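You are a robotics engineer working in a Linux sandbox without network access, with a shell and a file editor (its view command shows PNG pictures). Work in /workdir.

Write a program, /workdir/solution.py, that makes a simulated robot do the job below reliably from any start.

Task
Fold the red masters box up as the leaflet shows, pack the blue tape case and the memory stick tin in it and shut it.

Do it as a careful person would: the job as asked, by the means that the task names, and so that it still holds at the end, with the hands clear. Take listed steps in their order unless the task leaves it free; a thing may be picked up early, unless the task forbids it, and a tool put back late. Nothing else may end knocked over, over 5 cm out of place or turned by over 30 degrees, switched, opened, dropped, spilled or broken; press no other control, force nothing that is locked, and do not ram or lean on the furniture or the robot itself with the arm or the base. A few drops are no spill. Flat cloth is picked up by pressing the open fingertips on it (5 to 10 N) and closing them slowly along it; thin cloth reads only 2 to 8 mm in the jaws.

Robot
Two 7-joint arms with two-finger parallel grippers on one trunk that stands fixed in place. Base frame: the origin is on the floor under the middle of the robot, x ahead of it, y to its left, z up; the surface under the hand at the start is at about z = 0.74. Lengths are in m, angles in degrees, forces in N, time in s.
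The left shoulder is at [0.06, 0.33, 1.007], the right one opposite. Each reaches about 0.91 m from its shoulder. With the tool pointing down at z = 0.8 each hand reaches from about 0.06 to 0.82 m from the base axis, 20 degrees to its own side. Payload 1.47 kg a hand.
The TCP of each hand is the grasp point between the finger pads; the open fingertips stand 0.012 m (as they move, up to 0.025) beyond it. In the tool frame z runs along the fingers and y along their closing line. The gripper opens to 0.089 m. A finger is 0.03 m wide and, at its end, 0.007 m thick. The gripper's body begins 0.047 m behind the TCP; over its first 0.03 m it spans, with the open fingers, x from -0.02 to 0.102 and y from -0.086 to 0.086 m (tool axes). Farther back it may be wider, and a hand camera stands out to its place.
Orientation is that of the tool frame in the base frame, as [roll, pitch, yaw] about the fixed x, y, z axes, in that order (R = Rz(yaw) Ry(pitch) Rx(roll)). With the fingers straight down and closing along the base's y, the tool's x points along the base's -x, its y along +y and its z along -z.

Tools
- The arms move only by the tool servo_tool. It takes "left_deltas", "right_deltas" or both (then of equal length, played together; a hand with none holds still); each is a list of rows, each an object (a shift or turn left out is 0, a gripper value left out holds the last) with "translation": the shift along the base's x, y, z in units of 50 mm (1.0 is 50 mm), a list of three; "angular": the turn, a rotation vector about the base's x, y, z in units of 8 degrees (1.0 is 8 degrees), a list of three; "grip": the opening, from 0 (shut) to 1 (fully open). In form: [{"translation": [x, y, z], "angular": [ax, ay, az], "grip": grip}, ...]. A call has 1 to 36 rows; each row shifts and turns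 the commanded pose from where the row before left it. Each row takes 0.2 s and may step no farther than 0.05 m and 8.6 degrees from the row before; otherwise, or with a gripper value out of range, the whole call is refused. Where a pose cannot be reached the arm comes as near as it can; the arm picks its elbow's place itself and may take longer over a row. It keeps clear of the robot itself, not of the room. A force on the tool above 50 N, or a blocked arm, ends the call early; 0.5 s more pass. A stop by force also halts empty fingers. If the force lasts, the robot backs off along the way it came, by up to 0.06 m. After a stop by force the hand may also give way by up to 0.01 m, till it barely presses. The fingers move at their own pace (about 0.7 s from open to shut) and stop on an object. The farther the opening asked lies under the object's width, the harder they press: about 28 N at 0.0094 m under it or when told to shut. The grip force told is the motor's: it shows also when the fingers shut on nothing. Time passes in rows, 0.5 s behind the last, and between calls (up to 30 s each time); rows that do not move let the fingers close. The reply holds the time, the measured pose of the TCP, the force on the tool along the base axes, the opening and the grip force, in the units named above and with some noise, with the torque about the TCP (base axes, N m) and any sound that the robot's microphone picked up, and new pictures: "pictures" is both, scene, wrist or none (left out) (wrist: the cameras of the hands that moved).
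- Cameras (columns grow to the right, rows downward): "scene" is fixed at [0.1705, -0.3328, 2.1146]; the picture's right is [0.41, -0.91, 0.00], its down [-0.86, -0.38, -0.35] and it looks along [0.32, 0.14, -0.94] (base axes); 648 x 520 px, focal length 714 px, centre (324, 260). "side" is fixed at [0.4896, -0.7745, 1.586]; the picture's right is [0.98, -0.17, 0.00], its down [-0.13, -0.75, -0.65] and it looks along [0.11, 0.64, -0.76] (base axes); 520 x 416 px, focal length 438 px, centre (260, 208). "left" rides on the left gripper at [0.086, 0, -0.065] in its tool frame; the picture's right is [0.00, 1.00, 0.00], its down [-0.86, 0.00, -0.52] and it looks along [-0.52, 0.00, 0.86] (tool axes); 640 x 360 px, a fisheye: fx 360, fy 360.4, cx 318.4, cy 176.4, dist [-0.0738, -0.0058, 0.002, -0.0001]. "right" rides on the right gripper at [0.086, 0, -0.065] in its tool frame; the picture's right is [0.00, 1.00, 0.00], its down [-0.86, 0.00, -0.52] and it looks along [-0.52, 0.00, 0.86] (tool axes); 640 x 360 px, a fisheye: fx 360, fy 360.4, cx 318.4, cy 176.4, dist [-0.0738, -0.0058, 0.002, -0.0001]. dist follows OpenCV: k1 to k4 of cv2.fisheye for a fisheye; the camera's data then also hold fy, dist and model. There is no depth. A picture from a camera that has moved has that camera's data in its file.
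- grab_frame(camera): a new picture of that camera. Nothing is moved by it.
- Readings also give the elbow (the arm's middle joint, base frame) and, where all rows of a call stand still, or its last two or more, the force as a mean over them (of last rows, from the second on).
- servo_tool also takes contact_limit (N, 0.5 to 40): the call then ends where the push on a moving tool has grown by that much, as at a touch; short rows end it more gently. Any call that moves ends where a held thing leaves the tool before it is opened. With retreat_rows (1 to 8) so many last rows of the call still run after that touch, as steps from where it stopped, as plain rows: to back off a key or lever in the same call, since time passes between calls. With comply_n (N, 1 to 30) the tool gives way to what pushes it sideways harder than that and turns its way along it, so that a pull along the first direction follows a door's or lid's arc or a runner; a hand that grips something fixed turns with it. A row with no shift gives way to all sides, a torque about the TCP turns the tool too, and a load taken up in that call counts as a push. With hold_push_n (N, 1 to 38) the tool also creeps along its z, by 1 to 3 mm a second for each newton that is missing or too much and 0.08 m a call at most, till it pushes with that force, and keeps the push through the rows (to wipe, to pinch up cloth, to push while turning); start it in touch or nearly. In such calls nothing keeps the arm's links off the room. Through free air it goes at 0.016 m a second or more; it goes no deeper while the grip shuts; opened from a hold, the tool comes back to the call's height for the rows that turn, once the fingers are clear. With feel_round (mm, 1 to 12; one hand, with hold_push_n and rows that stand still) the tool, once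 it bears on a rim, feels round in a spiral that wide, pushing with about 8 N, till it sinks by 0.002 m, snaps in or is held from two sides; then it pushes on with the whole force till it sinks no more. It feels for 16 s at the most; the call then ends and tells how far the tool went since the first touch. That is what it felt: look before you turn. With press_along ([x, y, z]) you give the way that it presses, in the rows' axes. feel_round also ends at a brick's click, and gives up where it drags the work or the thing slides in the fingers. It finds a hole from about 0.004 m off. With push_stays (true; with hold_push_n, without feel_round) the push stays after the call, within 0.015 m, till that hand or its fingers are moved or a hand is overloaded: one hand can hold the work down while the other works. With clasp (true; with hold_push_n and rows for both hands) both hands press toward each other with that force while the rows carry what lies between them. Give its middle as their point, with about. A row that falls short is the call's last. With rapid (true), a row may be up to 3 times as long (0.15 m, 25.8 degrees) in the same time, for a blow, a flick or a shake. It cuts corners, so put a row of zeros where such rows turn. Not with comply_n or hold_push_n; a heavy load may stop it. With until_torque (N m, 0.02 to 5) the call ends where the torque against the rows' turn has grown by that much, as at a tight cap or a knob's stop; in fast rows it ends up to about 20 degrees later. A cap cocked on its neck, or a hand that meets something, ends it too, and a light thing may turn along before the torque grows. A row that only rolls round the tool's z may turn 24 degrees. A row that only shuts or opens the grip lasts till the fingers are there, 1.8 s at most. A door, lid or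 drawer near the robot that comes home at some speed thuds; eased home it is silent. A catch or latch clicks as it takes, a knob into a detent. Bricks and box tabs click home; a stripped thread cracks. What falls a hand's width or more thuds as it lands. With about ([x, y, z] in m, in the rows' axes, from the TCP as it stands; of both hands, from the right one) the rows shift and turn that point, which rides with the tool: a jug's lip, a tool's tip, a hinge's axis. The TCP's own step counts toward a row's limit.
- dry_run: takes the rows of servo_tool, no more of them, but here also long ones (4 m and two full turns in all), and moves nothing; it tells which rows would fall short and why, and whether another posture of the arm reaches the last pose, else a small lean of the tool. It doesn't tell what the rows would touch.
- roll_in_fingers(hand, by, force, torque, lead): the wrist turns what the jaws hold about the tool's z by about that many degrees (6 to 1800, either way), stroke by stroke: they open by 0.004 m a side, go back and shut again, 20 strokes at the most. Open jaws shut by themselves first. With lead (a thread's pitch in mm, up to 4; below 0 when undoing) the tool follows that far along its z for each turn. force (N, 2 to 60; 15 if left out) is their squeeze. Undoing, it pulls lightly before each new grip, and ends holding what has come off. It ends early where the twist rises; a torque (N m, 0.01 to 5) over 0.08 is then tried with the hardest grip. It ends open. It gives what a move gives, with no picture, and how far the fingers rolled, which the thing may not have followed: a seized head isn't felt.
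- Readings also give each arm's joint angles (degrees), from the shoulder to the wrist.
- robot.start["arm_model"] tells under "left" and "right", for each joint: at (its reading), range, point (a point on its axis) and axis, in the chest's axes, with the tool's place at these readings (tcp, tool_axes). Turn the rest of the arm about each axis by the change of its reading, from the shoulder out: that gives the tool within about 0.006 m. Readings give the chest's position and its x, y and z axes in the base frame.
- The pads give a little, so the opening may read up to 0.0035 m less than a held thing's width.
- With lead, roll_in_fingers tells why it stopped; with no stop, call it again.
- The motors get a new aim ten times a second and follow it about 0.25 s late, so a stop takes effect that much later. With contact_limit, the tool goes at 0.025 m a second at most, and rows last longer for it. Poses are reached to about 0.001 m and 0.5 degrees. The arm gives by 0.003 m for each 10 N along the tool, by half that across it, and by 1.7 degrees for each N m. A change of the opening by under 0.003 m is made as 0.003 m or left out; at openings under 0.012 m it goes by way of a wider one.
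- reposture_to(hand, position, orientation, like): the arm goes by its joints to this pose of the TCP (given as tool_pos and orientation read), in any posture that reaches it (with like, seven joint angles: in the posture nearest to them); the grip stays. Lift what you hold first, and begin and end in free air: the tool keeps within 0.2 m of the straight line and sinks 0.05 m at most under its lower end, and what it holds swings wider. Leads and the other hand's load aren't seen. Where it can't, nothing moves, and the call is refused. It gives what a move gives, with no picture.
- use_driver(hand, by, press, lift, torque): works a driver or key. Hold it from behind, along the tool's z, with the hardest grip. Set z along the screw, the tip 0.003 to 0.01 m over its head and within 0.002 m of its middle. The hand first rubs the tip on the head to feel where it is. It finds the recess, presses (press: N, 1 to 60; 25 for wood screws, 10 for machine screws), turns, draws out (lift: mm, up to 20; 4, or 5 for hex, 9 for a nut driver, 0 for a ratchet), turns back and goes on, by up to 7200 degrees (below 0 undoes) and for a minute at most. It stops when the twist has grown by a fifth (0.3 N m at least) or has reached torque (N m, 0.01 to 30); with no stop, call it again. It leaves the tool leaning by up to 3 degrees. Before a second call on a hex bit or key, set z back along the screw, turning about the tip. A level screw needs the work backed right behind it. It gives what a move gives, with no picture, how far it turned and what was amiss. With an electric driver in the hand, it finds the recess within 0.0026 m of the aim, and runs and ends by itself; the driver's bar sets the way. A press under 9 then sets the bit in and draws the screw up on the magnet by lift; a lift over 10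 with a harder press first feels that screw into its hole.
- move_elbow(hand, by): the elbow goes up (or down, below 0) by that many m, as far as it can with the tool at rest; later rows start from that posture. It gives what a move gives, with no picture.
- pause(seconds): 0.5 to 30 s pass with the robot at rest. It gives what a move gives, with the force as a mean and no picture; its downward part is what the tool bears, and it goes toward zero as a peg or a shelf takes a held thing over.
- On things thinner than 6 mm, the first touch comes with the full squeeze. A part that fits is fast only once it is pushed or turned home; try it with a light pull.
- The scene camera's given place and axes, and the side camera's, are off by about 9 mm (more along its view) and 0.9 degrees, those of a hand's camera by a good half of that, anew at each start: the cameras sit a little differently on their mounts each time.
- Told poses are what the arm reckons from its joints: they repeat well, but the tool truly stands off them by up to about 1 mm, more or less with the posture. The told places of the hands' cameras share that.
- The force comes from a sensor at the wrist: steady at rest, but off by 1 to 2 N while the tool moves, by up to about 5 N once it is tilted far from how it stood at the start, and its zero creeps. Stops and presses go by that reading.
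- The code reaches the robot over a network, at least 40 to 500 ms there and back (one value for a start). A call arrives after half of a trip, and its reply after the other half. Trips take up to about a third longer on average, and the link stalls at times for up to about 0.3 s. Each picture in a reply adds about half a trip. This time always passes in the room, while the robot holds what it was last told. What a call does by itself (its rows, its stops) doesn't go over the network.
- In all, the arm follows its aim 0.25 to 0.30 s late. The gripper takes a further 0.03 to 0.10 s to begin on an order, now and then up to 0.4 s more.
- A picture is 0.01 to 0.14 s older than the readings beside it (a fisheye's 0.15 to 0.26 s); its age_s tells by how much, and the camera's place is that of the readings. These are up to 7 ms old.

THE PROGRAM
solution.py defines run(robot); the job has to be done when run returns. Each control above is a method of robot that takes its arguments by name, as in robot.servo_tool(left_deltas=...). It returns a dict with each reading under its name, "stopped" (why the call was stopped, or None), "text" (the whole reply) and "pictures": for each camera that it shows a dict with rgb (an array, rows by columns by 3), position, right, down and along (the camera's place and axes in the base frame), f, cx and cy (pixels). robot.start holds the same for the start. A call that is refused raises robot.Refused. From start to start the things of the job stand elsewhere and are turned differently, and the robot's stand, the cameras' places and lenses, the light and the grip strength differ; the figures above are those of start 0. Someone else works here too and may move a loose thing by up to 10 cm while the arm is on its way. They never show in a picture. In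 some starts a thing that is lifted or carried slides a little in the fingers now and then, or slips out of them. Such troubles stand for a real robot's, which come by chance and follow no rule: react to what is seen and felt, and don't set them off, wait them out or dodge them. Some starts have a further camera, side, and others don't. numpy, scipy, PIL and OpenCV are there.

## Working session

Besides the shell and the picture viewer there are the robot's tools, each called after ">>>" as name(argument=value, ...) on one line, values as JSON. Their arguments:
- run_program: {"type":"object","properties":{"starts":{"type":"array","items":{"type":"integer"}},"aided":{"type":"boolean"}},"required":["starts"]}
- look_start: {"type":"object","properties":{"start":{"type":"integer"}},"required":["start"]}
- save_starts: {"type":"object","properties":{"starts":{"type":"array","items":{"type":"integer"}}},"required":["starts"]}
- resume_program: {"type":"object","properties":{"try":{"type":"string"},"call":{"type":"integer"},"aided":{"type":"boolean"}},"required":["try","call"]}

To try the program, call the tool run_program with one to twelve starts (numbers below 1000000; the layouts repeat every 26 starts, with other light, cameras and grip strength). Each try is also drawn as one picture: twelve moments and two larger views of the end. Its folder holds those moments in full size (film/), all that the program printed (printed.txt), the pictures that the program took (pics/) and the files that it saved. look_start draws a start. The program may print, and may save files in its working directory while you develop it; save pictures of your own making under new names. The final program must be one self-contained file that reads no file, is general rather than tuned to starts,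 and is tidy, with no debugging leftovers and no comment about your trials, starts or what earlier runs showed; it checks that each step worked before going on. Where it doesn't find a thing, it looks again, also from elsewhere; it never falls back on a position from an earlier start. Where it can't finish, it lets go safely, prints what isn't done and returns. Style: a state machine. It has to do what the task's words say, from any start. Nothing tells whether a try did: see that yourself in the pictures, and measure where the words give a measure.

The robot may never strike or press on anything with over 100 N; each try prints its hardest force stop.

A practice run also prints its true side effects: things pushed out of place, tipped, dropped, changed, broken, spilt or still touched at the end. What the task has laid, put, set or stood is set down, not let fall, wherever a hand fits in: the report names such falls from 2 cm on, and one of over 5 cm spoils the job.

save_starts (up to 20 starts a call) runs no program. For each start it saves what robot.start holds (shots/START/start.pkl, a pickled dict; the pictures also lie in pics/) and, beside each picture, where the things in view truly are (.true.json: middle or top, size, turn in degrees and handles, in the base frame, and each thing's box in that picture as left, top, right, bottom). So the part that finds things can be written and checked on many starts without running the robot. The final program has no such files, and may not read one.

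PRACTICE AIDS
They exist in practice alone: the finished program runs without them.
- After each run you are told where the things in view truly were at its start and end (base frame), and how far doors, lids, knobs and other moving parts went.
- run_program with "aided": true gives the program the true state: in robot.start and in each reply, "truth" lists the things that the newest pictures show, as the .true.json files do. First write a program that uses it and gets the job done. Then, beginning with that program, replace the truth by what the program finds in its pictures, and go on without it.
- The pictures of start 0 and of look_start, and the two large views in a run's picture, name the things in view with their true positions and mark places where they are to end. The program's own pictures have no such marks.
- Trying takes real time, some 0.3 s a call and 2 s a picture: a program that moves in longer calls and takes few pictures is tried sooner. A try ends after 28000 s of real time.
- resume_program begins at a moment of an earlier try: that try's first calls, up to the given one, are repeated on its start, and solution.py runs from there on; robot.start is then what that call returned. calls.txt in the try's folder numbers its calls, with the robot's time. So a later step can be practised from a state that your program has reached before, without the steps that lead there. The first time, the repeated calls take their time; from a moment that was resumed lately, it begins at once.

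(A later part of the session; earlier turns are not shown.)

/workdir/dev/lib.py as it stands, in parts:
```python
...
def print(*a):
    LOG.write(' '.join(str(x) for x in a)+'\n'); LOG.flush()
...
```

View /workdir/v/a.png

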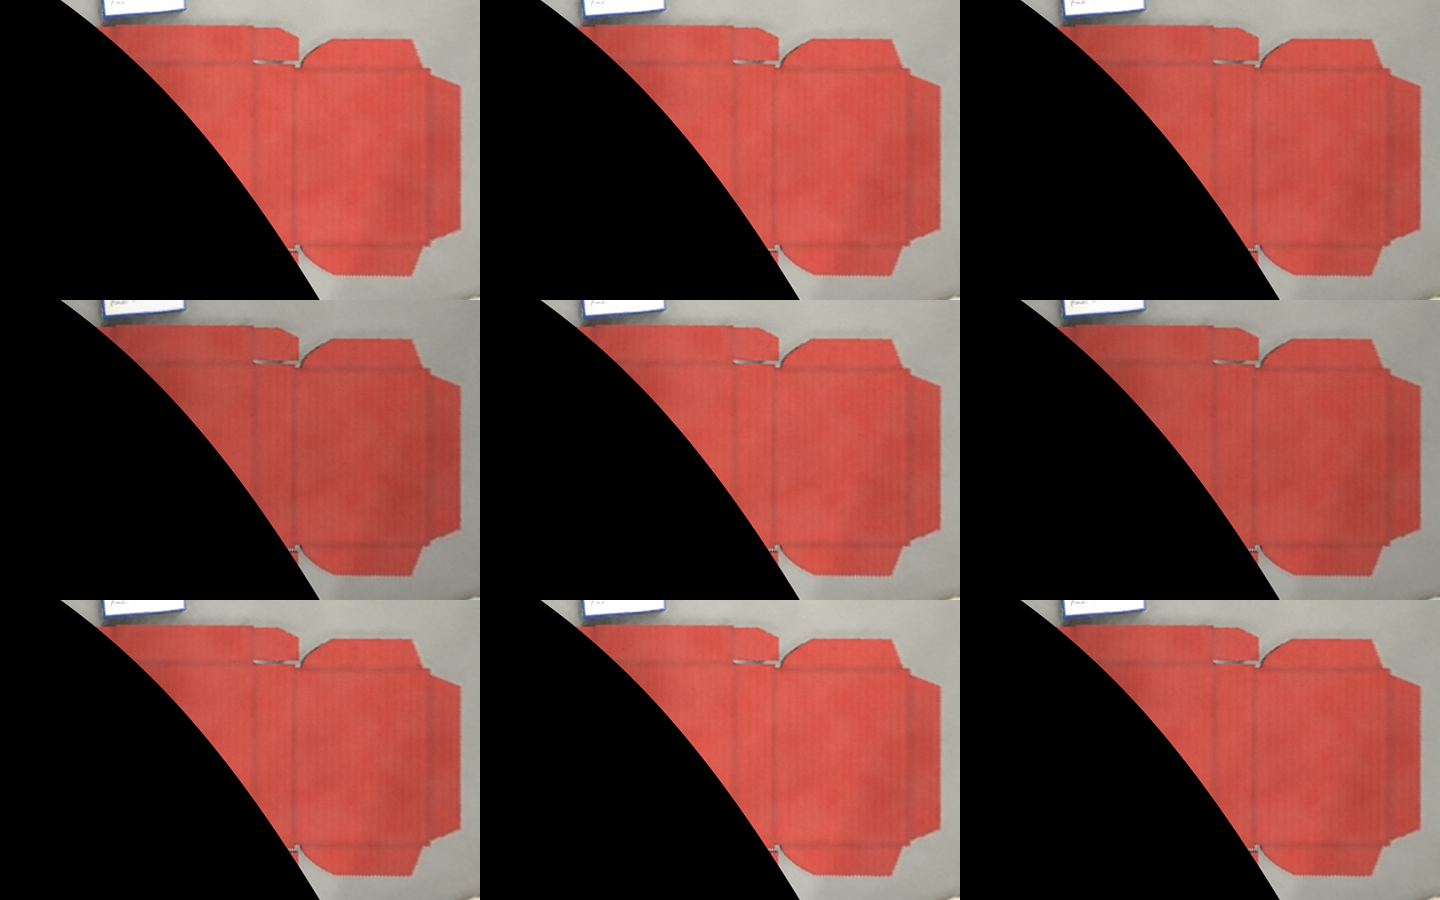

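```bash
cd /workdir; python3 -c "
import pickle,numpy as np
for s in range(26):
    d=pickle.load(open(f'shots/{s}/start.pkl','rb'))
    print(s,np.round(d['left_orientation']).astype(int),np.round(d['left_joint angles']).astype(int),np.round(d['right_orientation']).astype(int),np.round(d['right_joint angles']).astype(int))
"
cat > dev/kin.py <<'E'
import numpy as np
from scipy.spatial.transform import Rotation as Rot
class Kin:
    def __init__(s,start,h):
        m=start['arm_model'][h]; c=np.array(start['chest position']); A=np.array(start['chest axes']).T
        s.at=np.radians(m['at']); s.lim=np.radians(m['range'])
        s.pt=np.array(m['point'])@A.T+c; s.ax=np.array(m['axis'])@A.T; s.ax/=np.linalg.norm(s.ax,axis=1)[:,None]
        s.tcp=A@np.array(m['tcp'])+c; s.R=Rot.from_matrix(A@np.array(m['tool_axes']).T).as_matrix()
    def fk(s,q):
        R=np.eye(3); t=np.zeros(3); P=[];Z=[]
        for i in range(7):
            P.append(R@s.pt[i]+t); Z.append(R@s.ax[i])
            Ri=Rot.from_rotvec(s.ax[i]*(q[i]-s.at[i])).as_matrix()
            t=R@(s.pt[i]-Ri@s.pt[i])+t; R=R@Ri
        return R@s.tcp+t,R@s.R,np.array(P),np.array(Z)
E
python3 -c "
import sys,pickle; sys.path.insert(0,'dev')
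from kin import *
np.set_printoptions(suppress=True,precision=3,linewidth=200)
d=pickle.load(open('shots/0/start.pkl','rb'))
for h in ('left','right'):
    k=Kin(d,h); p,R,P,Z=k.fk(np.zeros(7)); print(h,p,R,np.hstack([P,Z]),sep='\n')
print(Kin(d,'left').fk(np.radians([-69.4, 108.4, 98.8, 129.7, -91.2, 114.9, -174.9]))[0],[0.4444,0.2802,0.7662])
"
```

```text
0 [-180    0  180] [  40  -10  -13  124   -2   66 -152] [180   0 180] [  84  -18  -52  123  -15   69 -142]
1 [-180    0 -180] [  40  -10  -13  123   -2   66 -152] [ 180    0 -180] [  84  -51  -48  120  -35   98 -136]
2 [-180    0  180] [  29    0    4  109    0   71 -147] [-180    0 -180] [  90  -46  -51  116  -35   96 -135]
3 [ 180    0 -180] [  28   -3    3  113    0   70 -149] [-180    0 -180] [  77  -37  -44  123  -25   87 -139]
4 [180   0 180] [  44  -18   -7  116   -2   82 -143] [180   0 180] [  72  -35  -57  128  -30   75 -151]
5 [180   0 180] [  34  -30  -16  125   -8   84 -159] [-180    0 -180] [  47   -8  -18  117   -3   71 -150]
6 [ 180    0 -180] [  39  -16  -15  126   -4   70 -154] [-180    0  180] [  82  -31  -47  116  -22   87 -139]
7 [-180    0  180] [  41   -7  -12  120   -2   67 -150] [180   0 180] [  76  -40  -42  121  -26   90 -139]
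8 [180   0 180] [  39  -17  -14  115   -4   82 -154] [-180    0  180] [  86  -22  -50  112  -17   82 -140]
9 [-180    0 -180] [  27   -5    2  121    0   64 -151] [180   0 180] [  97  -47  -66  121  -42   85 -135]
10 [180   0 180] [  32   -6   -3  115    0   71 -151] [-180    0  180] [  79  -23  -64  122  -22   70 -156]
11 [ 180    0 -180] [  77  -27  -62  124  -25   72 -154] [180   0 180] [  81  -30  -48  124  -22   78 -139]
12 [180   0 180] [  38  -21  -15  120   -5   80 -156] [-180    0  180] [  97  -41  -58  114  -34   91 -133]
13 [-180    0 -180] [  80  -50  -43  124  -32   96 -134] [180   0 180] [  40  -13   -2  114    0   79 -141]
14 [-180    0  180] [  40  -14  -14  120   -4   74 -153] [-180    0 -180] [ 106  -31  -87  112  -33   73 -150]
15 [180   0 180] [  38  -18  -14  117   -4   81 -155] [-180    0  180] [  83  -19  -52  123  -16   69 -141]
16 [180   0 180] [  39  -15  -14  124   -4   71 -153] [-180    0 -180] [  83  -20  -51  121  -16   73 -141]
17 [-180    0  180] [  39  -18  -14  117   -4   80 -154] [180   0 180] [  78  -35  -45  121  -24   86 -139]
18 [-180    0  180] [  82  -21  -61  124  -20   67 -150] [180   0 180] [  83  -21  -50  119  -16   75 -141]
19 [ 180    0 -180] [  32   -5   -8  120   -1   65 -156] [-180    0  180] [  75  -42  -42  122  -26   91 -139]
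20 [-180    0  180] [  37  -23  -16  122   -6   81 -156] [-180    0  180] [  82  -25  -50  121  -19   76 -140]
21 [-180    0 -180] [  83  -40  -47  121  -28   88 -135] [-180    0  180] [  12    3   17  109   -1   68 -150]
22 [180   0 180] [  74  -30  -45  127  -21   76 -142] [-180    0  180] [  87  -19  -52  112  -15   81 -141]
23 [ 180    0 -180] [  82  -41  -48  124  -29   87 -135] [180   0 180] [  26   -3    5  112    0   72 -149]
24 [-180    0 -180] [-61 -24  45 118  18  80 159] [ 180    0 -180] [  25   -3    6  116    0   67 -149]
25 [ 180    0 -180] [  39  -17  -15  122   -5   74 -154] [180   0 180] [ 104  -36  -70  120  -35   76 -133]
left
[-0.041  0.33   1.889]
[[-1. -0. -0.]
 [ 0. -1. -0.]
 [-0. -0.  1.]]
[[ 0.06   0.33   1.007  0.     0.    -1.   ]
 [ 0.06   0.33   1.007  0.     1.     0.   ]
 [ 0.06   0.33   1.3    0.    -0.    -1.   ]
 [ 0.112  0.33   1.3    0.     1.     0.   ]
 [ 0.035  0.33   1.642  0.     0.    -1.   ]
 [ 0.035  0.33   1.642  0.     1.     0.   ]
 [-0.041  0.33   1.739  0.     0.    -1.   ]]
right
[-0.041 -0.33   1.889]
[[-1. -0. -0.]
 [ 0. -1.  0.]
 [-0.  0.  1.]]
[[ 0.06  -0.33   1.007  0.     0.     1.   ]
 [ 0.06  -0.33   1.007  0.     1.     0.   ]
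 [ 0.06  -0.33   1.3   -0.     0.     1.   ]
 [ 0.112 -0.33   1.3    0.     1.    -0.   ]
 [ 0.035 -0.33   1.642 -0.     0.     1.   ]
 [ 0.035 -0.33   1.642  0.     1.    -0.   ]
 [-0.041 -0.33   1.739 -0.     0.     1.   ]]
[0.444 0.281 0.766] [0.4444, 0.2802, 0.7662]
```

```bash
cd /workdir
cat > dev/lib2.py <<'E'
import numpy as np, cv2, time, pickle
from scipy.spatial.transform import Rotation as Rot
LOG=open('log.txt','w')
def print(*a):
    LOG.write(' '.join(str(x) for x in a)+'\n'); LOG.flush()
np.set_printoptions(suppress=True,precision=2,linewidth=200)
DOWN=Rot.from_euler('xyz',[180,0,0],degrees=True)   # camera toward +x
def rz(a): return Rot.from_euler('z',a,degrees=True)
sind=lambda a:np.sin(np.radians(a))
cosd=lambda a:np.cos(np.radians(a))
def tiplen(w): return 12+np.sqrt(55**2-(35.465-(88.9-w)/2)**2)-42.04
def orient(az,lx=0,ly=0): return Rot.from_rotvec(np.radians([-ly,lx,0]))*rz(az)*DOWN
def P(x,y,z,az,lx=0,ly=0,w=0): return np.array([x,y,z,az,lx,ly,w],float)
def at(pt,off,az,lx=0,ly=0,w=0):
    """pose whose point off (box axes when upright, from tip centre) is at pt"""
    p=np.array(pt,float)-Rot.from_rotvec(np.radians([-ly,lx,0])).apply(np.array(off,float))
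    return P(*p,az,lx,ly,w)
def pose(r,h):
    return np.array(r[h+'_tool_pos']), Rot.from_euler('xyz',r[h+'_orientation'],degrees=True)
class Kin:
    def __init__(s,start,h):
        m=start['arm_model'][h]; c=np.array(start['chest position']); A=np.array(start['chest axes']).T
        s.at=np.radians(m['at']); s.lim=np.radians(m['range'])
        s.pt=np.array(m['point'])@A.T+c; s.ax=np.array(m['axis'])@A.T; s.ax/=np.linalg.norm(s.ax,axis=1)[:,None]
        s.tcp=A@np.array(m['tcp'])+c; s.R=Rot.from_matrix(A@np.array(m['tool_axes']).T).as_matrix()
    def fk(s,q):
        R=np.eye(3); t=np.zeros(3); P=[];Z=[]
        for i in range(7):
            P.append(R@s.pt[i]+t); Z.append(R@s.ax[i])
            Ri=Rot.from_rotvec(s.ax[i]*(q[i]-s.at[i])).as_matrix()
            t=R@(s.pt[i]-Ri@s.pt[i])+t; R=R@Ri
        return R@s.tcp+t,R@s.R,np.array(P),np.array(Z)
    def ik(s,p,R,q):
        q=np.array(q,float)
        for i in range(60):
            p0,R0,Pt,Z=s.fk(q)
            e=np.r_[p-p0,0.3*(R*Rot.from_matrix(R0).inv()).as_rotvec()]
            J=np.vstack([np.cross(Z,p0-Pt).T,0.3*Z.T])
            q+=np.clip(J.T@np.linalg.solve(J@J.T+1e-4*np.eye(6),e),-.3,.3)
        return q
SG={'left':1,'right':-1}
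SHORT={'left side':'LS','right side':'RS','left front ear':'LF','right front ear':'RF','left back ear':'LB','right back ear':'RB','front wall':'FW','wall top':'WT','inner wall':'IW','back wall':'BW','lid':'LID','left lid wing':'LW','right lid wing':'RW','lid flap':'FL'}
class X:
    def __init__(s,robot):
        s.robot=robot; s.r=robot.start; s.T={}; s.upd(s.r)
        s.cmd={h:pose(s.r,h) for h in SG}; s.w={h:s.r[h+'_opening']*1000 for h in SG}
        if 'red masters box' not in s.T: s.look()
        s.frame()
    def upd(s,r):
        s.r=r; s.tr(r)
    def tr(s,r):
        for t in r.get('truth') or []: s.T[t['name'].replace('red masters box ','')]=t
    def look(s,*cams):
        for c in cams or ('side','scene'): s.tr(s.robot.grab_frame(camera=c))
    def frame(s):
        b=s.T['red masters box']; s.c=np.array(b['centre'][:2]+[0.74]); s.yaw=(b['yaw']+270)%360-180; s.B=rz(s.yaw)
    def sync(s,h): s.cmd[h]=pose(s.r,h)
    def world(s,q):
        R=s.B*orient(*q[3:6])
        return s.c+s.B.apply(q[:3]/1000)-R.apply([0,0,tiplen(q[6])/1000]),R
    def local(s,h,meas=False):
        p,R=pose(s.r,h) if meas else s.cmd[h]
        w=s.r[h+'_opening']*1000 if meas else s.w[h]
        t=s.B.inv().apply(p+R.apply([0,0,tiplen(w)/1000])-s.c)*1000
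        Rb=s.B.inv()*R; u=-Rb.apply([0,0,1]); a=np.degrees(np.arccos(np.clip(u[2],-1,1))); l=u[:2]/max(1e-9,np.hypot(*u[:2]))*a
        v=(Rot.from_rotvec(np.radians([-l[1],l[0],0])).inv()*Rb).apply([1,0,0])
        az=np.degrees(np.arctan2(v[1],v[0])); mid=-35*SG[h]-s.yaw
        return P(*t,(az-mid+180)%360-180+mid,*l,w)
    def home(s,h,q):
        p,R=s.world(q); sg=SG[h]
        k=Kin(s.robot.start,h)
        q0=np.radians([35,10,0,110,0,60,sg*(q[3]+s.yaw)+35])
        like=np.degrees(k.ik(p,R,q0))
        s.upd(s.robot.reposture_to(hand=h,position=list(p),orientation=list(R.as_euler('xyz',degrees=True)),like=list(like)))
        s.sync(h)
    def go(s,left=None,right=None,step=45,astep=8,still=0,**kw):
        W={h:(w if isinstance(w,list) else [w]) for h,w in (('left',left),('right',right)) if w is not None}
        K=max(len(w) for w in W.values())
        rows={h:[] for h in W}; cur={h:s.local(h) for h in W}
        for k in range(K):
            seg={h:(cur[h],w[min(k,len(w)-1)]) for h,w in W.items()}
            n=int(max(max(1,np.ceil((np.linalg.norm(b[:3]-a[:3])+0.45*np.linalg.norm(b[4:6]-a[4:6]))/step-1e-6),np.ceil(np.linalg.norm(b[3:6]-a[3:6])/astep-1e-6)) for a,b in seg.values()))
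            for h,(a,b) in seg.items():
                for i in range(1,n+1):
                    q=a+(b-a)*i/n; p1,R1=s.world(q); p0,R0=s.cmd[h]
                    o={'translation':list((p1-p0)/0.05),'angular':list(np.degrees((R1*R0.inv()).as_rotvec())/8)}
                    if abs(q[6]-s.w[h])>1e-6: o['grip']=float(np.clip(q[6]/88.9,0,1))
                    rows[h].append(o); s.cmd[h]=(p1,R1); s.w[h]=q[6]
                cur[h]=b
        for h in rows: rows[h]+=[{'translation':[0,0,0]}]*still
        N=len(next(iter(rows.values())))
        pic=kw.pop('pictures','none')
        for i in range(0,N,36):
            r=s.robot.servo_tool(**{h+'_deltas':v[i:i+36] for h,v in rows.items()},pictures=pic if i+36>=N else 'none',**kw)
            s.upd(r)
            for l in r['text'].split('\n'):
                if any(k in l for k in ('reach','sound','heard','clear','click')): print('   !',l[:200])
            if r['stopped']:
                if 'as was asked' not in r['stopped']: print('   STOP',r['stopped'][:200])
                break
        if r['stopped'] or 'out of reach' in r['text'] or 'hold_push_n' in kw:
            for h in rows: s.sync(h)
        return r
    def mv(s,h,q,**kw): return s.go(**{h:q},**kw)
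    def Fb(s,h):
        return np.round(s.B.inv().apply(s.r.get(h+'_mean force',s.r[h+'_wrist_force'])),1)
    def st(s,tag,look=True,hs=('left','right')):
        if look: s.look()
        b=s.T['red masters box']
        print(f"[{tag}] t={s.r['time']}",*[f"{h[0].upper()}{np.round(s.local(h,True)[:3],1)} w{s.r[h+'_opening']*1000:.0f} F{s.Fb(h)}" for h in hs],' '.join(f"{v}={s.T[n]['now']:.0f}" for n,v in SHORT.items() if n in s.T and abs(s.T[n]['now'])>0.6),np.round(s.B.inv().apply(np.array(b['centre'])-s.c)*1000),b['yaw'],b['tilt'])
    def hold(s,h,q,n=25):
        u=q.copy(); u[2]=60; d=q.copy(); d[2]=5
        s.mv(h,[u,d],still=1)
        s.mv(h,d,still=4,hold_push_n=n,push_stays=True)
    def up(s,h,z=70):
        q=s.local(h); q[2]=z; s.mv(h,q)
E
cat > dev/steps.py <<'E'
OTH={'left':'right','right':'left'}
def side(x,h):
    g=SG[h]; az=90*g
    T=lambda y,z:P(0,g*(y+15),z,az)
    x.mv(h,[T(137,60),T(137,4)],still=1)
    x.mv(h,T(137,-6),step=2,contact_limit=2)
    z0=x.local(h,True)[2]
    pre=11
    x.mv(h,T(129.5-pre,z0-0.6),step=4,still=1)
    x.st('pre',False)
    x.mv(h,[T(91.5+(38-pre)*cosd(a),z0+(38-pre*np.interp(a,[0,50],[0,0.6]))*sind(a)) for a in range(5,56,5)])
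    x.st('lifted')
    x.mv(h,[T(135,25),T(135,4)],step=15)
    x.st('rel')
    arc=lambda a,r=30:T(91.5+r*cosd(a)+1.5*sind(a),1.5+r*sind(a)-1.5*cosd(a))
    x.mv(h,[T(126,8),T(120,18),T(108,26)]+[arc(a) for a in range(90,136,15)],step=8,still=3); x.st('135')
    for i in range(2):
        x.mv(h,[arc(a) for a in (120,105,90,105,120,135)],step=8,still=3)
    x.mv(h,[arc(a) for a in (120,105,90)]+[T(115,30),T(120,70)],step=10); x.st('done')
def ear(x,h,e,top=160):
    g=SG[h]; az=90*g
    def T(a,z=12,r=28):
        u=np.array([e*cosd(a),-g*sind(a)]); n=np.array([e*sind(a),g*cosd(a)])
        c=np.array([68*e,g*95])+r*u+(1.5+abs(n[0])*9+abs(n[1])*15)*n
        return P(*c,z,az)
    x.mv(h,[T(-30,70),T(-30)])
    x.mv(h,[T(a) for a in range(-10,top+1,10)],still=3); x.st('ear in')
    x.mv(h,[T(a) for a in range(top-20,59,-20)]+[T(60,70)]); x.st('ear rel')
E
cat > dev/e4.py <<'E'
def run(robot):
    x=X(robot)
    x.home('left',P(0,200,150,90)); x.home('right',P(0,-200,150,-90))
    print(x.r['left_joint angles'],x.r['right_joint angles'])
    x.hold('right',P(0,-50,0,-90,w=55)); x.st('hold'); x.frame()
    side(x,'left')
    x.up('right'); x.go(right=P(0,-160,70,-90)); x.look(); x.frame()
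    x.hold('left',P(0,50,0,90,w=55)); x.st('hold'); x.frame()
    side(x,'right')
    ear(x,'right',-1); ear(x,'right',1)
    x.go(right=P(0,-160,70,-90));x.up('left'); x.go(left=P(0,160,70,90)); x.look(); x.frame()
    x.hold('right',P(0,-50,0,-90,w=55)); x.st('hold'); x.frame()
    ear(x,'left',-1); ear(x,'left',1)
    x.go(left=P(0,160,70,90));x.up('right'); x.go(right=P(0,-160,70,-90)); x.st('end')
    print(x.r['left_joint angles'],x.r['right_joint angles'])
E
cat dev/lib2.py dev/steps.py dev/e4.py > solution.py
```

```text
(no output)
```

>>> run_program(starts=[25], aided=true)

```text
start 25: the program ran to its end; ended at 129 s after 90 calls; force stops 0; side effects: none; picture: runs/013_start25/film.png
truly, at the start (base frame, m): red masters box middle [0.56, -0.007, 0.741], turned -96.0 degrees; blue tape case middle [0.416, 0.279, 0.748], turned -84.0 degrees; red masters box inside top [0.562, -0.007, 0.743], turned -96.0 degrees; memory stick tin middle [0.495, -0.238, 0.748], turned -86.0 degrees; red masters box right front ear middle [0.458, -0.108, 0.741], turned to 0.0 degrees (shut 90.0, open 0.0); red masters box right side middle [0.549, -0.117, 0.741], turned to 0.0 degrees (shut 90.0, open 0.0); red masters box right back ear middle [0.639, -0.126, 0.741], turned to 0.0 degrees (shut 90.0, open 0.0); red masters box left front ear middle [0.479, 0.112, 0.741], turned to 0.0 degrees (shut 90.0, open 0.0); red masters box front wall middle [0.469, 0.002, 0.741], turned to -0.0 degrees (shut 90.0, open 0.0); red masters box wall top middle [0.447, 0.004, 0.741], turned to 0.0 degrees (shut 90.0, open 0.0); red masters box inner wall middle [0.425, 0.006, 0.741], turned to 0.0 degrees (shut 90.0, open 0.0); red masters box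 left side middle [0.571, 0.103, 0.741], turned to 0.0 degrees (shut 90.0, open 0.0); red masters box back wall middle [0.65, -0.016, 0.741], turned to 0.0 degrees (shut 90.0, open 0.0); red masters box right lid wing middle [0.728, -0.125, 0.741], turned to 0.0 degrees (shut 90.0, open 0.0); red masters box left back ear middle [0.66, 0.094, 0.741], turned to 0.0 degrees (shut 90.0, open 0.0); box leaflet middle [0.776, -0.38, 0.873], turned -74.0 degrees
truly, at the end (base frame, m): red masters box middle [0.568, -0.005, 0.742], turned -95.0 degrees; blue tape case middle [0.416, 0.279, 0.748], turned -84.0 degrees; red masters box inside top [0.57, -0.005, 0.743], turned -95.0 degrees; memory stick tin middle [0.495, -0.238, 0.748], turned -86.0 degrees; red masters box right side middle [0.559, -0.103, 0.76], turned to 70.1 degrees (shut 90.0, open 0.0); red masters box left side middle [0.579, 0.105, 0.742], turned to 0.0 degrees (shut 90.0, open 0.0); red masters box right back ear middle [0.63, -0.089, 0.767], turned to 88.0 degrees (shut 90.0, open 0.0); red masters box right front ear middle [0.491, -0.074, 0.767], turned to 83.8 degrees (shut 90.0, open 0.0); red masters box left front ear middle [0.487, 0.113, 0.742], turned to 0.0 degrees (shut 90.0, open 0.0); red masters box left back ear middle [0.668, 0.096, 0.742], turned to 0.0 degrees (shut 90.0, open 0.0); red masters box front wall middle [0.478, 0.003, 0.742], turned to 0.0 degrees (shut 90.0, open 0.0); red masters box back wall middle [0.659, -0.014, 0.742], turned to -0.0 degrees (shut 90.0, open 0.0); red masters box left lid wing middle [0.756, 0.079, 0.742], turned to 0.0 degrees (shut 90.0, open 0.0); red masters box right lid wing middle [0.737, -0.122, 0.742], turned to 0.0 degrees (shut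 90.0, open 0.0); red masters box wall top middle [0.456, 0.005, 0.742], turned to -0.0 degrees (shut 90.0, open 0.0); red masters box inner wall middle [0.434, 0.007, 0.742], turned to -0.0 degrees (shut 90.0, open 0.0)
truly, parts that move: red masters box right front ear turns from 90 (shut) to 0 (open) degrees: 0 at the start, 0 to 155.9 on the way, 83.8 at the end; red masters box right side turns from 90 (shut) to 0 (open) degrees: 0 at the start, 0 to 130.7 on the way, 70.1 at the end; red masters box right back ear turns from 90 (shut) to 0 (open) degrees: 0 at the start, 0 to 162.9 on the way, 88 at the end; red masters box left front ear turns from 90 (shut) to 0 (open) degrees: 0 at the start, 0 to 0 on the way, 0 at the end; red masters box front wall turns from 90 (shut) to 0 (open) degrees: -0 at the start, -0 to -0 on the way, 0 at the end; red masters box wall top turns from 90 (shut) to 0 (open) degrees: 0 at the start, 0 to 0 on the way, -0 at the end; red masters box inner wall turns from 90 (shut) to 0 (open) degrees: 0 at the start, 0 to 0 on the way, -0 at the end; red masters box left side turns from 90 (shut) to 0 (open) degrees: 0 at the start, 0 to 0 on the way, 0 at the end
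```

```bash
cd /workdir; ./L
```

```text
/workdir/runs/013_start25
[24.8, 16.2, -11.0, 105.6, 3.3, 58.6, 96.4] [23.4, 8.1, -9.2, 116.3, 1.5, 55.7, 109.4]
[hold] t=15.6 L[ -0.4 200.4 162.9] w89 F[0.1 0.1 0.1] R[  1.4 -48.8   2.6] w57 F[-5.5 -4.5 17.7]  [1. 1. 1.] -96.0 0
[pre] t=21.6 L[  0.6 143.5   0.3] w0 F[-3.7 12.2  4.9] R[  1.1 -50.2   2.8] w57 F[-6.9 -5.5 24.5]  [ 1. -1.  1.] -96.0 0
[lifted] t=24.6 L[ -0.2 122.   26.6] w0 F[ 0.   0.  -0.2] R[  1.3 -50.2   2.8] w57 F[-6.7 -5.3 24.5]  [ 1. -1.  1.] -96.0 0
[rel] t=26.8 L[  0.1 150.    4.1] w0 F[-0.2 -0.1 -0.1] R[  1.3 -50.1   2.8] w57 F[-6.4 -5.3 24.6]  [ 1. -1.  1.] -96.0 0
[135] t=31.0 L[-0.1 86.6 24.2] w0 F[-0.1  0.  -0.1] R[  1.4 -49.9   2.8] w57 F[-6.1 -5.1 24.3]  [1. 0. 1.] -96.0 0
[done] t=39.8 L[  0.  135.3  70.5] w0 F[0. 0. 0.] R[  1.9 -49.5   2.9] w56 F[-5.5 -4.6 24. ]  [1. 0. 1.] -96.0 0
   STOP stopped in row 2 (right hand): the held thing left the tool; the commanded pose is now the measured one
[hold] t=46.9 L[ 2.6 49.3  2.8] w58 F[-6.5  3.  17.9] R[  -1.5 -159.7   70.5] w0 F[ 0.2 -0.2  0. ]  [ 1. -1.  1.] -96.0 0
[pre] t=52.5 L[ 2.3 50.7  2.8] w57 F[-7.8  4.5 24.9] R[   1.5 -143.3    0.4] w0 F[ -2.8 -13.6   5.5]  [1. 1. 1.] -95.0 0
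[lifted] t=55.5 L[ 3.  51.7  2.8] w57 F[-6.5  5.  24.2] R[   3.1 -132.2   27.2] w0 F[ -1.3 -13.1   5. ] RS=46 [3. 1. 1.] -95.0 0
[rel] t=57.6 L[ 3.2 51.7  2.8] w57 F[-6.8  4.9 25. ] R[   0.9 -150.3    4. ] w0 F[ 0.2 -0.3  0. ] RS=19 [3. 1. 1.] -95.0 0
[135] t=61.7 L[ 3.4 51.7  2.8] w57 F[-6.5  4.9 24.5] R[  2.3 -86.7  26.3] w0 F[ 0.7 -3.1  3.1] RS=129 [3. 1. 1.] -95.0 0
[done] t=70.5 L[ 3.5 51.6  2.9] w57 F[-5.8  4.7 24.3] R[   1.3 -134.6   70.2] w0 F[ 0.3 -0.3  0.1] RS=74 [3. 1. 1.] -95.0 0
[ear in] t=77.6 L[ 3.7 51.4  2.9] w57 F[-5.4  4.3 24. ] R[-47.3 -67.5  12.5] w0 F[-0.1  0.2 -0.1] RS=70 RF=156 [3. 1. 1.] -95.0 0
[ear rel] t=81.1 L[ 3.8 51.3  2.8] w56 F[-5.4  4.2 24.1] R[-95.2 -78.6  69.3] w0 F[ 0.5 -0.3  0. ] RS=70 RF=84 [3. 1. 1.] -95.0 0
[ear in] t=88.8 L[ 4.1 50.9  2.8] w56 F[-5.   3.9 23.8] R[ 49.8 -67.6  11. ] w0 F[0.6 0.1 0.2] RS=70 RF=84 RB=163 [4. 1. 1.] -95.0 0
[ear rel] t=91.6 L[ 4.2 50.9  2.9] w57 F[-5.   3.8 23.9] R[ 98.3 -79.3  68.8] w0 F[ 0.8 -0.4 -0.6] RS=70 RF=84 RB=88 [4. 1. 1.] -95.0 0
   STOP stopped in row 2 (left hand): the held thing left the tool; the commanded pose is now the measured one
[hold] t=102.1 L[ -0.5 159.6  70.2] w0 F[-0.1 -0.  -0.1] R[  3.7 -49.3   2.9] w58 F[-5.4 -5.3 18.8] RS=70 RF=84 RB=88 [1. 1. 1.] -95.0 0
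[ear in] t=109.2 L[-48.5  67.8  12.5] w0 F[-0.  -0.1 -0. ] R[  3.2 -49.9   2.8] w57 F[-6.8 -6.4 25.4] RS=70 RF=84 RB=88 [1. 0. 1.] -95.0 0
[ear rel] t=112.0 L[-98.2  79.   69.6] w0 F[-0.1  0.1 -0.1] R[  3.5 -50.    2.7] w57 F[-6.5 -6.2 25. ] RS=70 RF=84 RB=88 [1. 0. 1.] -95.0 0
[ear in] t=119.8 L[47.4 68.  11.8] w0 F[ 0. -0. -0.] R[  3.7 -49.7   2.8] w57 F[-5.5 -5.1 24.6] RS=70 RF=84 RB=88 [1. 1. 1.] -95.0 0
[ear rel] t=122.5 L[95.5 79.7 69.2] w0 F[-0.1  0.1 -0.5] R[  3.8 -49.6   2.8] w57 F[-5.3 -5.  24.6] RS=70 RF=84 RB=88 [1. 1. 1.] -95.0 0
   STOP stopped in row 2 (right hand): the held thing left the tool; the commanded pose is now the measured one
[end] t=128.2 L[  0.9 159.3  69.3] w0 F[ 0.  -0.1  0.1] R[  -0.1 -159.9   70.3] w0 F[ 0.3 -0.4  0. ] RS=70 RF=84 RB=88 [1. 1. 2.] -95.0 0
[26.9, 24.7, -8.9, 107.6, 4.9, 48.1, 100.4] [28.0, 19.2, -10.1, 115.8, 4.8, 45.0, 110.1]
```

```bash
cd /workdir
python3 - <<'E'
s=open('/workdir/dev/lib2.py').read()
s=s.replace("""        q=s.local(h); q[2]=z; s.mv(h,q)
""","""        q=s.local(h); q[2]=z
        if s.mv(h,q)['stopped']: s.mv(h,q)
""").replace("n=25","n=35")
open('/workdir/dev/lib2.py','w').write(s)
s=open('/workdir/dev/steps.py').read()
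s=s.replace("pre=11","pre=16")
s+='''
def front(x,h,y=12):
    g=SG[h]; az=90*g
    T=lambda px,z,w=0,lx=0:at([px,g*y,z],[w/2+7,0,0],az,lx,0,w)   # outer tip corner of rear finger
    x.mv(h,[T(-165,60),T(-165,4)],still=1)
    x.mv(h,T(-165,-6),step=2,contact_limit=2)
    z0=x.local(h,True)[2]
    pre=11; L=83
    x.mv(h,T(-71.5-L+pre,z0-0.6),step=4,still=1)
    x.st('pre',False)
    x.mv(h,[T(-71.5-(L-pre)*cosd(a),z0+(L-pre*np.interp(a,[0,50],[0,0.6]))*sind(a)) for a in range(3,49,3)])
    x.st('lifted')
    x.mv(h,[T(-160,55),T(-165,12)],step=15)
    x.st('rel')
    w=45
    x.mv(h,[T(-71.5-5-L*cosd(a)-1.5*sind(a),L*sind(a)-15,w) for a in range(20,91,10)],step=10,still=1)
    x.st('wall up')
def roll(x,h,y=12):
    g=SG[h]; az=90*g; w=45
    T=lambda px,z,w=0,lx=0:at([px,g*y,z],[w/2+7,0,0],az,lx,0,w)   # outer tip corner of rear finger
    U=lambda px,z,w=0,lx=0:at([px,g*y,z],[w/2,0,0],az,lx,0,w)   # pad tip corner of rear finger
    r=29
    for f in (20,40,60,80,90):
        x.mv(h,T(-70+r*sind(f)-1.5*cosd(f)+4*f/90,40+r*cosd(f)+2*sind(f),w),step=6,still=1); x.st(f'roll {f}')
    for f,w in ((105,45),(120,40),(135,30),(150,22),(165,16),(180,11)):
        x.mv(h,U(-65+(r-3)*sind(f)-1.5*cosd(f),39.5+(r-3)*cosd(f)+1.5*sind(f),w),step=4,still=2); x.st(f'roll {f}')
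'''
open('/workdir/dev/steps.py','w').write(s)
s=open('/workdir/dev/e4.py').read()
s=s[:s.index("    x.go(left=P(0,160,70,90));x.up('right')")]
s+='''    x.go(left=P(-100,100,70,90));x.up('right',30); x.look(); x.frame()
    x.hold('right',P(30,-58,0,-90,w=25)); x.st('hold'); x.frame()
    front(x,'left'); roll(x,'left')
    q=x.local('left'); q[6]=35; x.mv('left',q,still=2); x.st('open'); x.up('left',90); x.st('up')
    x.mv('left',P(-20,60,100,90,w=88),still=2,pictures='wrist')
    x.up('right'); x.st('end')
'''
open('/workdir/dev/e4.py','w').write(s)
E
cat dev/lib2.py dev/steps.py dev/e4.py > solution.py
```

```text
(no output)
```

>>> run_program(starts=[25], aided=true)

```text
start 25: the program ran to its end; ended at 189 s after 152 calls; force stops 0; side effects: none; picture: runs/014_start25/film.png
truly, at the start (base frame, m): red masters box middle [0.56, -0.007, 0.741], turned -96.0 degrees; blue tape case middle [0.416, 0.279, 0.748], turned -84.0 degrees; red masters box inside top [0.562, -0.007, 0.743], turned -96.0 degrees; memory stick tin middle [0.495, -0.238, 0.748], turned -86.0 degrees; red masters box right front ear middle [0.458, -0.108, 0.741], turned to 0.0 degrees (shut 90.0, open 0.0); red masters box right side middle [0.549, -0.117, 0.741], turned to 0.0 degrees (shut 90.0, open 0.0); red masters box right back ear middle [0.639, -0.126, 0.741], turned to 0.0 degrees (shut 90.0, open 0.0); red masters box left front ear middle [0.479, 0.112, 0.741], turned to 0.0 degrees (shut 90.0, open 0.0); red masters box front wall middle [0.469, 0.002, 0.741], turned to -0.0 degrees (shut 90.0, open 0.0); red masters box wall top middle [0.447, 0.004, 0.741], turned to 0.0 degrees (shut 90.0, open 0.0); red masters box inner wall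 middle [0.425, 0.006, 0.741], turned to 0.0 degrees (shut 90.0, open 0.0); red masters box left side middle [0.571, 0.103, 0.741], turned to 0.0 degrees (shut 90.0, open 0.0); red masters box back wall middle [0.65, -0.016, 0.741], turned to 0.0 degrees (shut 90.0, open 0.0); red masters box right lid wing middle [0.728, -0.125, 0.741], turned to 0.0 degrees (shut 90.0, open 0.0); red masters box left back ear middle [0.66, 0.094, 0.741], turned to 0.0 degrees (shut 90.0, open 0.0); box leaflet middle [0.776, -0.38, 0.873], turned -74.0 degrees
truly, at the end (base frame, m): red masters box middle [0.578, -0.001, 0.742], turned -96.0 degrees; blue tape case middle [0.416, 0.279, 0.748], turned -84.0 degrees; red masters box inside top [0.579, -0.002, 0.743], turned -96.0 degrees; memory stick tin middle [0.495, -0.238, 0.748], turned -86.0 degrees; red masters box right back ear middle [0.639, -0.085, 0.767], turned to 87.6 degrees (shut 90.0, open 0.0); red masters box right side middle [0.568, -0.099, 0.76], turned to 70.0 degrees (shut 90.0, open 0.0); red masters box left front ear middle [0.515, 0.08, 0.767], turned to 85.8 degrees (shut 90.0, open 0.0); red masters box left side middle [0.587, 0.096, 0.76], turned to 70.8 degrees (shut 90.0, open 0.0); red masters box right front ear middle [0.5, -0.07, 0.767], turned to 84.4 degrees (shut 90.0, open 0.0); red masters box left back ear middle [0.655, 0.069, 0.766], turned to 84.4 degrees (shut 90.0, open 0.0); red masters box back wall middle [0.668, -0.01, 0.742], turned to 0.0 degrees (shut 90.0, open 0.0); red masters box front wall middle [0.487, 0.007, 0.742], turned to 0.1 degrees (shut 90.0, open 0.0); red masters box wall top middle [0.465, 0.009, 0.742], turned to -0.2 degrees (shut 90.0, open 0.0); red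 masters box inner wall middle [0.443, 0.012, 0.742], turned to -0.0 degrees (shut 90.0, open 0.0); red masters box right lid wing middle [0.746, -0.119, 0.742], turned to 0.0 degrees (shut 90.0, open 0.0); red masters box lid middle [0.753, -0.019, 0.742], turned to -0.0 degrees (shut 90.0, open 0.0)
truly, parts that move: red masters box right front ear turns from 90 (shut) to 0 (open) degrees: 0 at the start, 0 to 156.2 on the way, 84.4 at the end; red masters box right side turns from 90 (shut) to 0 (open) degrees: 0 at the start, 0 to 129.8 on the way, 70 at the end; red masters box right back ear turns from 90 (shut) to 0 (open) degrees: 0 at the start, 0 to 162.7 on the way, 87.6 at the end; red masters box left front ear turns from 90 (shut) to 0 (open) degrees: 0 at the start, 0 to 156.2 on the way, 85.8 at the end; red masters box front wall turns from 90 (shut) to 0 (open) degrees: -0 at the start, -0 to 0.1 on the way, 0.1 at the end; red masters box wall top turns from 90 (shut) to 0 (open) degrees: 0 at the start, -0.2 to 0 on the way, -0.2 at the end; red masters box inner wall turns from 90 (shut) to 0 (open) degrees: 0 at the start, 0 to 0 on the way, -0 at the end; red masters box left side turns from 90 (shut) to 0 (open) degrees: 0 at the start, 0 to 131.3 on the way, 70.8 at the end
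```

```bash
cd /workdir; ./L | grep -v -E "ear in|\[135|\[hold"
```

```text
/workdir/runs/014_start25
[23.5, 16.1, -9.6, 105.5, 3.2, 58.7, 96.4] [21.7, 7.9, -7.5, 116.5, 1.4, 55.6, 109.4]
[pre] t=22.3 L[ -0.1 144.2   0.7] w0 F[-4.1 18.3  5.9] R[  1.5 -50.3   2.5] w58 F[-9.  -8.5 34.5]  [1. 0. 1.] -96.0 0
[lifted] t=25.8 L[  1.3 133.8  26.8] w0 F[-3.5 17.4  9.3] R[  2.4 -50.8   2.7] w58 F[-7.9 -9.3 33.9] LS=44 [ 2. -1.  1.] -96.0 0
[rel] t=28.3 L[  0.3 150.6   4. ] w0 F[-0.2 -0.1  0.2] R[  2.5 -50.8   2.7] w58 F[-7.9 -8.9 33.9] LS=19 [ 2. -1.  1.] -96.0 0
[done] t=41.8 L[  0.4 135.2  69.2] w0 F[-0.2 -0.   0. ] R[  2.8 -50.2   2.9] w58 F[-6.8 -8.2 33.7] LS=74 [2. 0. 1.] -96.0 0
   STOP stopped in row 2 (right hand): the held thing left the tool; the commanded pose is now the measured one
[pre] t=59.2 L[ 3.9 51.1  2.6] w58 F[-10.    7.   35.4] R[   1.7 -142.6    0.4] w0 F[ -2.4 -19.5   7.3] LS=74 [2. 1. 1.] -96.0 0
[lifted] t=62.1 L[ 4.  51.6  2.5] w57 F[-8.9  7.1 34.6] R[   2.3 -133.9   24.6] w0 F[ -2.6 -21.    9.6] LS=74 RS=40 [3. 2. 1.] -96.0 0
[rel] t=64.5 L[ 4.4 51.8  2.4] w58 F[-8.9  6.5 35. ] R[  -0.2 -150.2    3.9] w0 F[ 0.2 -0.2  0.1] LS=74 RS=16 [3. 2. 1.] -96.0 0
[done] t=77.3 L[ 4.6 51.3  2.4] w58 F[-8.3  5.9 34.5] R[  -0.6 -135.1   69.3] w0 F[ 0.4 -0.5  0. ] LS=74 RS=74 [4. 1. 1.] -96.0 0
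[ear rel] t=87.0 L[ 4.7 51.2  2.6] w58 F[-7.8  5.6 33.8] R[-97.3 -79.4  69.6] w0 F[ 0.5 -0.1 -0.1] LS=74 RS=70 RF=84 [4. 1. 1.] -96.0 0
[ear rel] t=97.6 L[ 5.  50.5  2.6] w58 F[-7.6  5.2 34. ] R[ 96.3 -79.2  69.3] w0 F[ 0.5 -0.4 -0.6] LS=74 RS=70 RF=84 RB=88 [4. 0. 1.] -96.0 0
   STOP stopped in row 2 (left hand): the held thing left the tool; the commanded pose is now the measured one
[ear rel] t=119.5 L[-97.5  79.1  70.3] w0 F[-0.2 -0.   0.2] R[  1.7 -49.3   2.6] w58 F[-7.9 -8.1 33.9] LS=71 RS=70 LF=86 RF=84 RB=88 [1. 1. 1.] -96.0 0
[ear rel] t=130.0 L[95.6 80.1 69.4] w0 F[-0.1  0.1 -0.3] R[  2.3 -48.5   2.6] w58 F[-7.2 -7.  33.3] LS=71 RS=70 LF=86 RF=84 LB=84 RB=88 [1. 1. 1.] -96.0 0
   STOP stopped in row 1 (right hand): the held thing left the tool; the commanded pose is now the measured one
[pre] t=145.4 L[-155.5   12.6    0.3] w0 F[-10.4   0.9   6.3] R[ 34.5 -57.4   2.9] w26 F[-6.  -5.3 32.9] LS=71 RS=70 LF=86 RF=84 LB=84 RB=88 [3. 1. 1.] -96.0 0
[lifted] t=150.1 L[-127.    12.4   57.2] w0 F[-0.2 -0.1  0.3] R[ 35.1 -57.1   2.6] w26 F[-5.3 -5.1 33.5] LS=71 RS=70 LF=86 RF=84 LB=84 RB=88 [4. 1. 1.] -96.0 0
[rel] t=152.6 L[-173.3   12.4   11.5] w0 F[-0.1 -0.  -0.3] R[ 35.2 -56.9   2.6] w26 F[-5.  -4.9 33.5] LS=71 RS=70 LF=86 RF=84 LB=84 RB=88 [4. 1. 1.] -96.0 0
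[wall up] t=157.3 L[-107.9   12.7   67.5] w45 F[-0.1 -0.   0.2] R[ 35.4 -56.6   2.6] w26 F[-4.7 -4.3 33.3] LS=71 RS=70 LF=86 RF=84 LB=84 RB=88 [5. 2. 1.] -96.0 0
[roll 20] t=159.4 L[-90.8  12.5  68.1] w45 F[-0.4 -0.   0.2] R[ 35.5 -56.6   2.6] w26 F[-4.4 -4.2 33.1] LS=71 RS=70 LF=86 RF=84 LB=84 RB=88 [5. 2. 1.] -96.0 0
[roll 40] t=161.4 L[-80.9  12.6  63.5] w45 F[-0.3 -0.   0.2] R[ 35.5 -56.5   2.6] w26 F[-4.2 -4.  32.9] LS=71 RS=70 LF=86 RF=84 LB=84 RB=88 [5. 2. 1.] -96.0 0
[roll 60] t=163.3 L[-73.   12.7  55.8] w45 F[-0.2 -0.   0.2] R[ 35.7 -56.1   2.8] w26 F[-4.2 -3.8 33.1] LS=71 RS=70 LF=86 RF=84 LB=84 RB=88 [5. 2. 1.] -96.0 0
[roll 80] t=165.2 L[-68.6  12.5  46.3] w45 F[-0.2 -0.   0. ] R[ 35.8 -56.1   2.8] w26 F[-4.7 -4.  34.6] LS=71 RS=70 LF=86 RF=84 LB=84 RB=88 [5. 3. 1.] -96.0 0
[roll 90] t=166.9 L[-67.3  12.8  41.7] w45 F[0.1 0.  0.1] R[ 35.8 -56.    2.8] w26 F[-4.5 -3.9 34.4] LS=71 RS=70 LF=86 RF=84 LB=84 RB=88 [5. 3. 1.] -96.0 0
[roll 105] t=169.3 L[-62.9  12.5  34.5] w45 F[-0.  -0.2  0.2] R[ 35.9 -55.9   2.8] w26 F[-4.3 -3.8 34.3] LS=71 RS=70 LF=86 RF=84 LB=84 RB=88 [5. 3. 1.] -96.0 0
[roll 120] t=171.4 L[-62.3  12.5  27.8] w40 F[ 0.  -0.1  0.1] R[ 35.9 -55.8   2.8] w26 F[-4.1 -3.6 34.2] LS=71 RS=70 LF=86 RF=84 LB=84 RB=88 [5. 3. 1.] -96.0 0
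[roll 135] t=173.5 L[-61.6  12.6  22.4] w30 F[ 0.  -0.3  0.1] R[ 36.  -55.8   2.8] w26 F[-4.  -3.4 34.1] LS=71 RS=70 LF=86 RF=84 LB=84 RB=88 [5. 3. 1.] -96.0 0
[roll 150] t=175.7 L[-62.3  12.6  17.4] w22 F[-0.  -0.1  0.1] R[ 36.1 -55.7   2.8] w26 F[-3.8 -3.3 33.9] LS=71 RS=70 LF=86 RF=84 LB=84 RB=88 [5. 3. 1.] -96.0 0
[roll 165] t=177.8 L[-65.5  12.4  14.9] w16 F[ 0.  -0.1  0.2] R[ 36.1 -55.7   2.7] w26 F[-3.6 -3.2 33.8] LS=71 RS=70 LF=86 RF=84 LB=84 RB=88 [5. 3. 1.] -96.0 0
[roll 180] t=179.9 L[-69.9  12.5  13.5] w11 F[-0.  -0.   0.1] R[ 36.2 -55.6   2.7] w26 F[-3.5 -3.1 33.7] LS=71 RS=70 LF=86 RF=84 LB=84 RB=88 [5. 3. 1.] -96.0 0
[open] t=182.2 L[-70.5  12.2  13.6] w35 F[-0.   0.   0.2] R[ 36.2 -55.6   2.7] w26 F[-3.3 -2.9 33.7] LS=71 RS=70 LF=86 RF=84 LB=84 RB=88 [5. 3. 1.] -96.0 0
   ! left hand out of reach, approached as far as the arm can: row 2 (row 2: the arm would meet the other arm; short by 0.004 m and 0.0 degrees)
[up] t=184.0 L[-70.5  12.7  86.7] w35 F[-0.1 -0.2  0.1] R[ 36.3 -55.6   2.5] w26 F[-3.  -2.8 33.1] LS=71 RS=70 LF=86 RF=84 LB=84 RB=88 [5. 3. 1.] -96.0 0
   STOP stopped in row 2 (right hand): the held thing left the tool; the commanded pose is now the measured one
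[end] t=188.3 L[-18.8  60.4  99.6] w88 F[ 0.1 -0.1  0.1] R[ 31.5 -58.8  69.1] w25 F[ 0.6 -0.1 -0.4] LS=71 RS=70 LF=86 RF=84 LB=84 RB=88 [5. 3. 2.] -96.0 0
```

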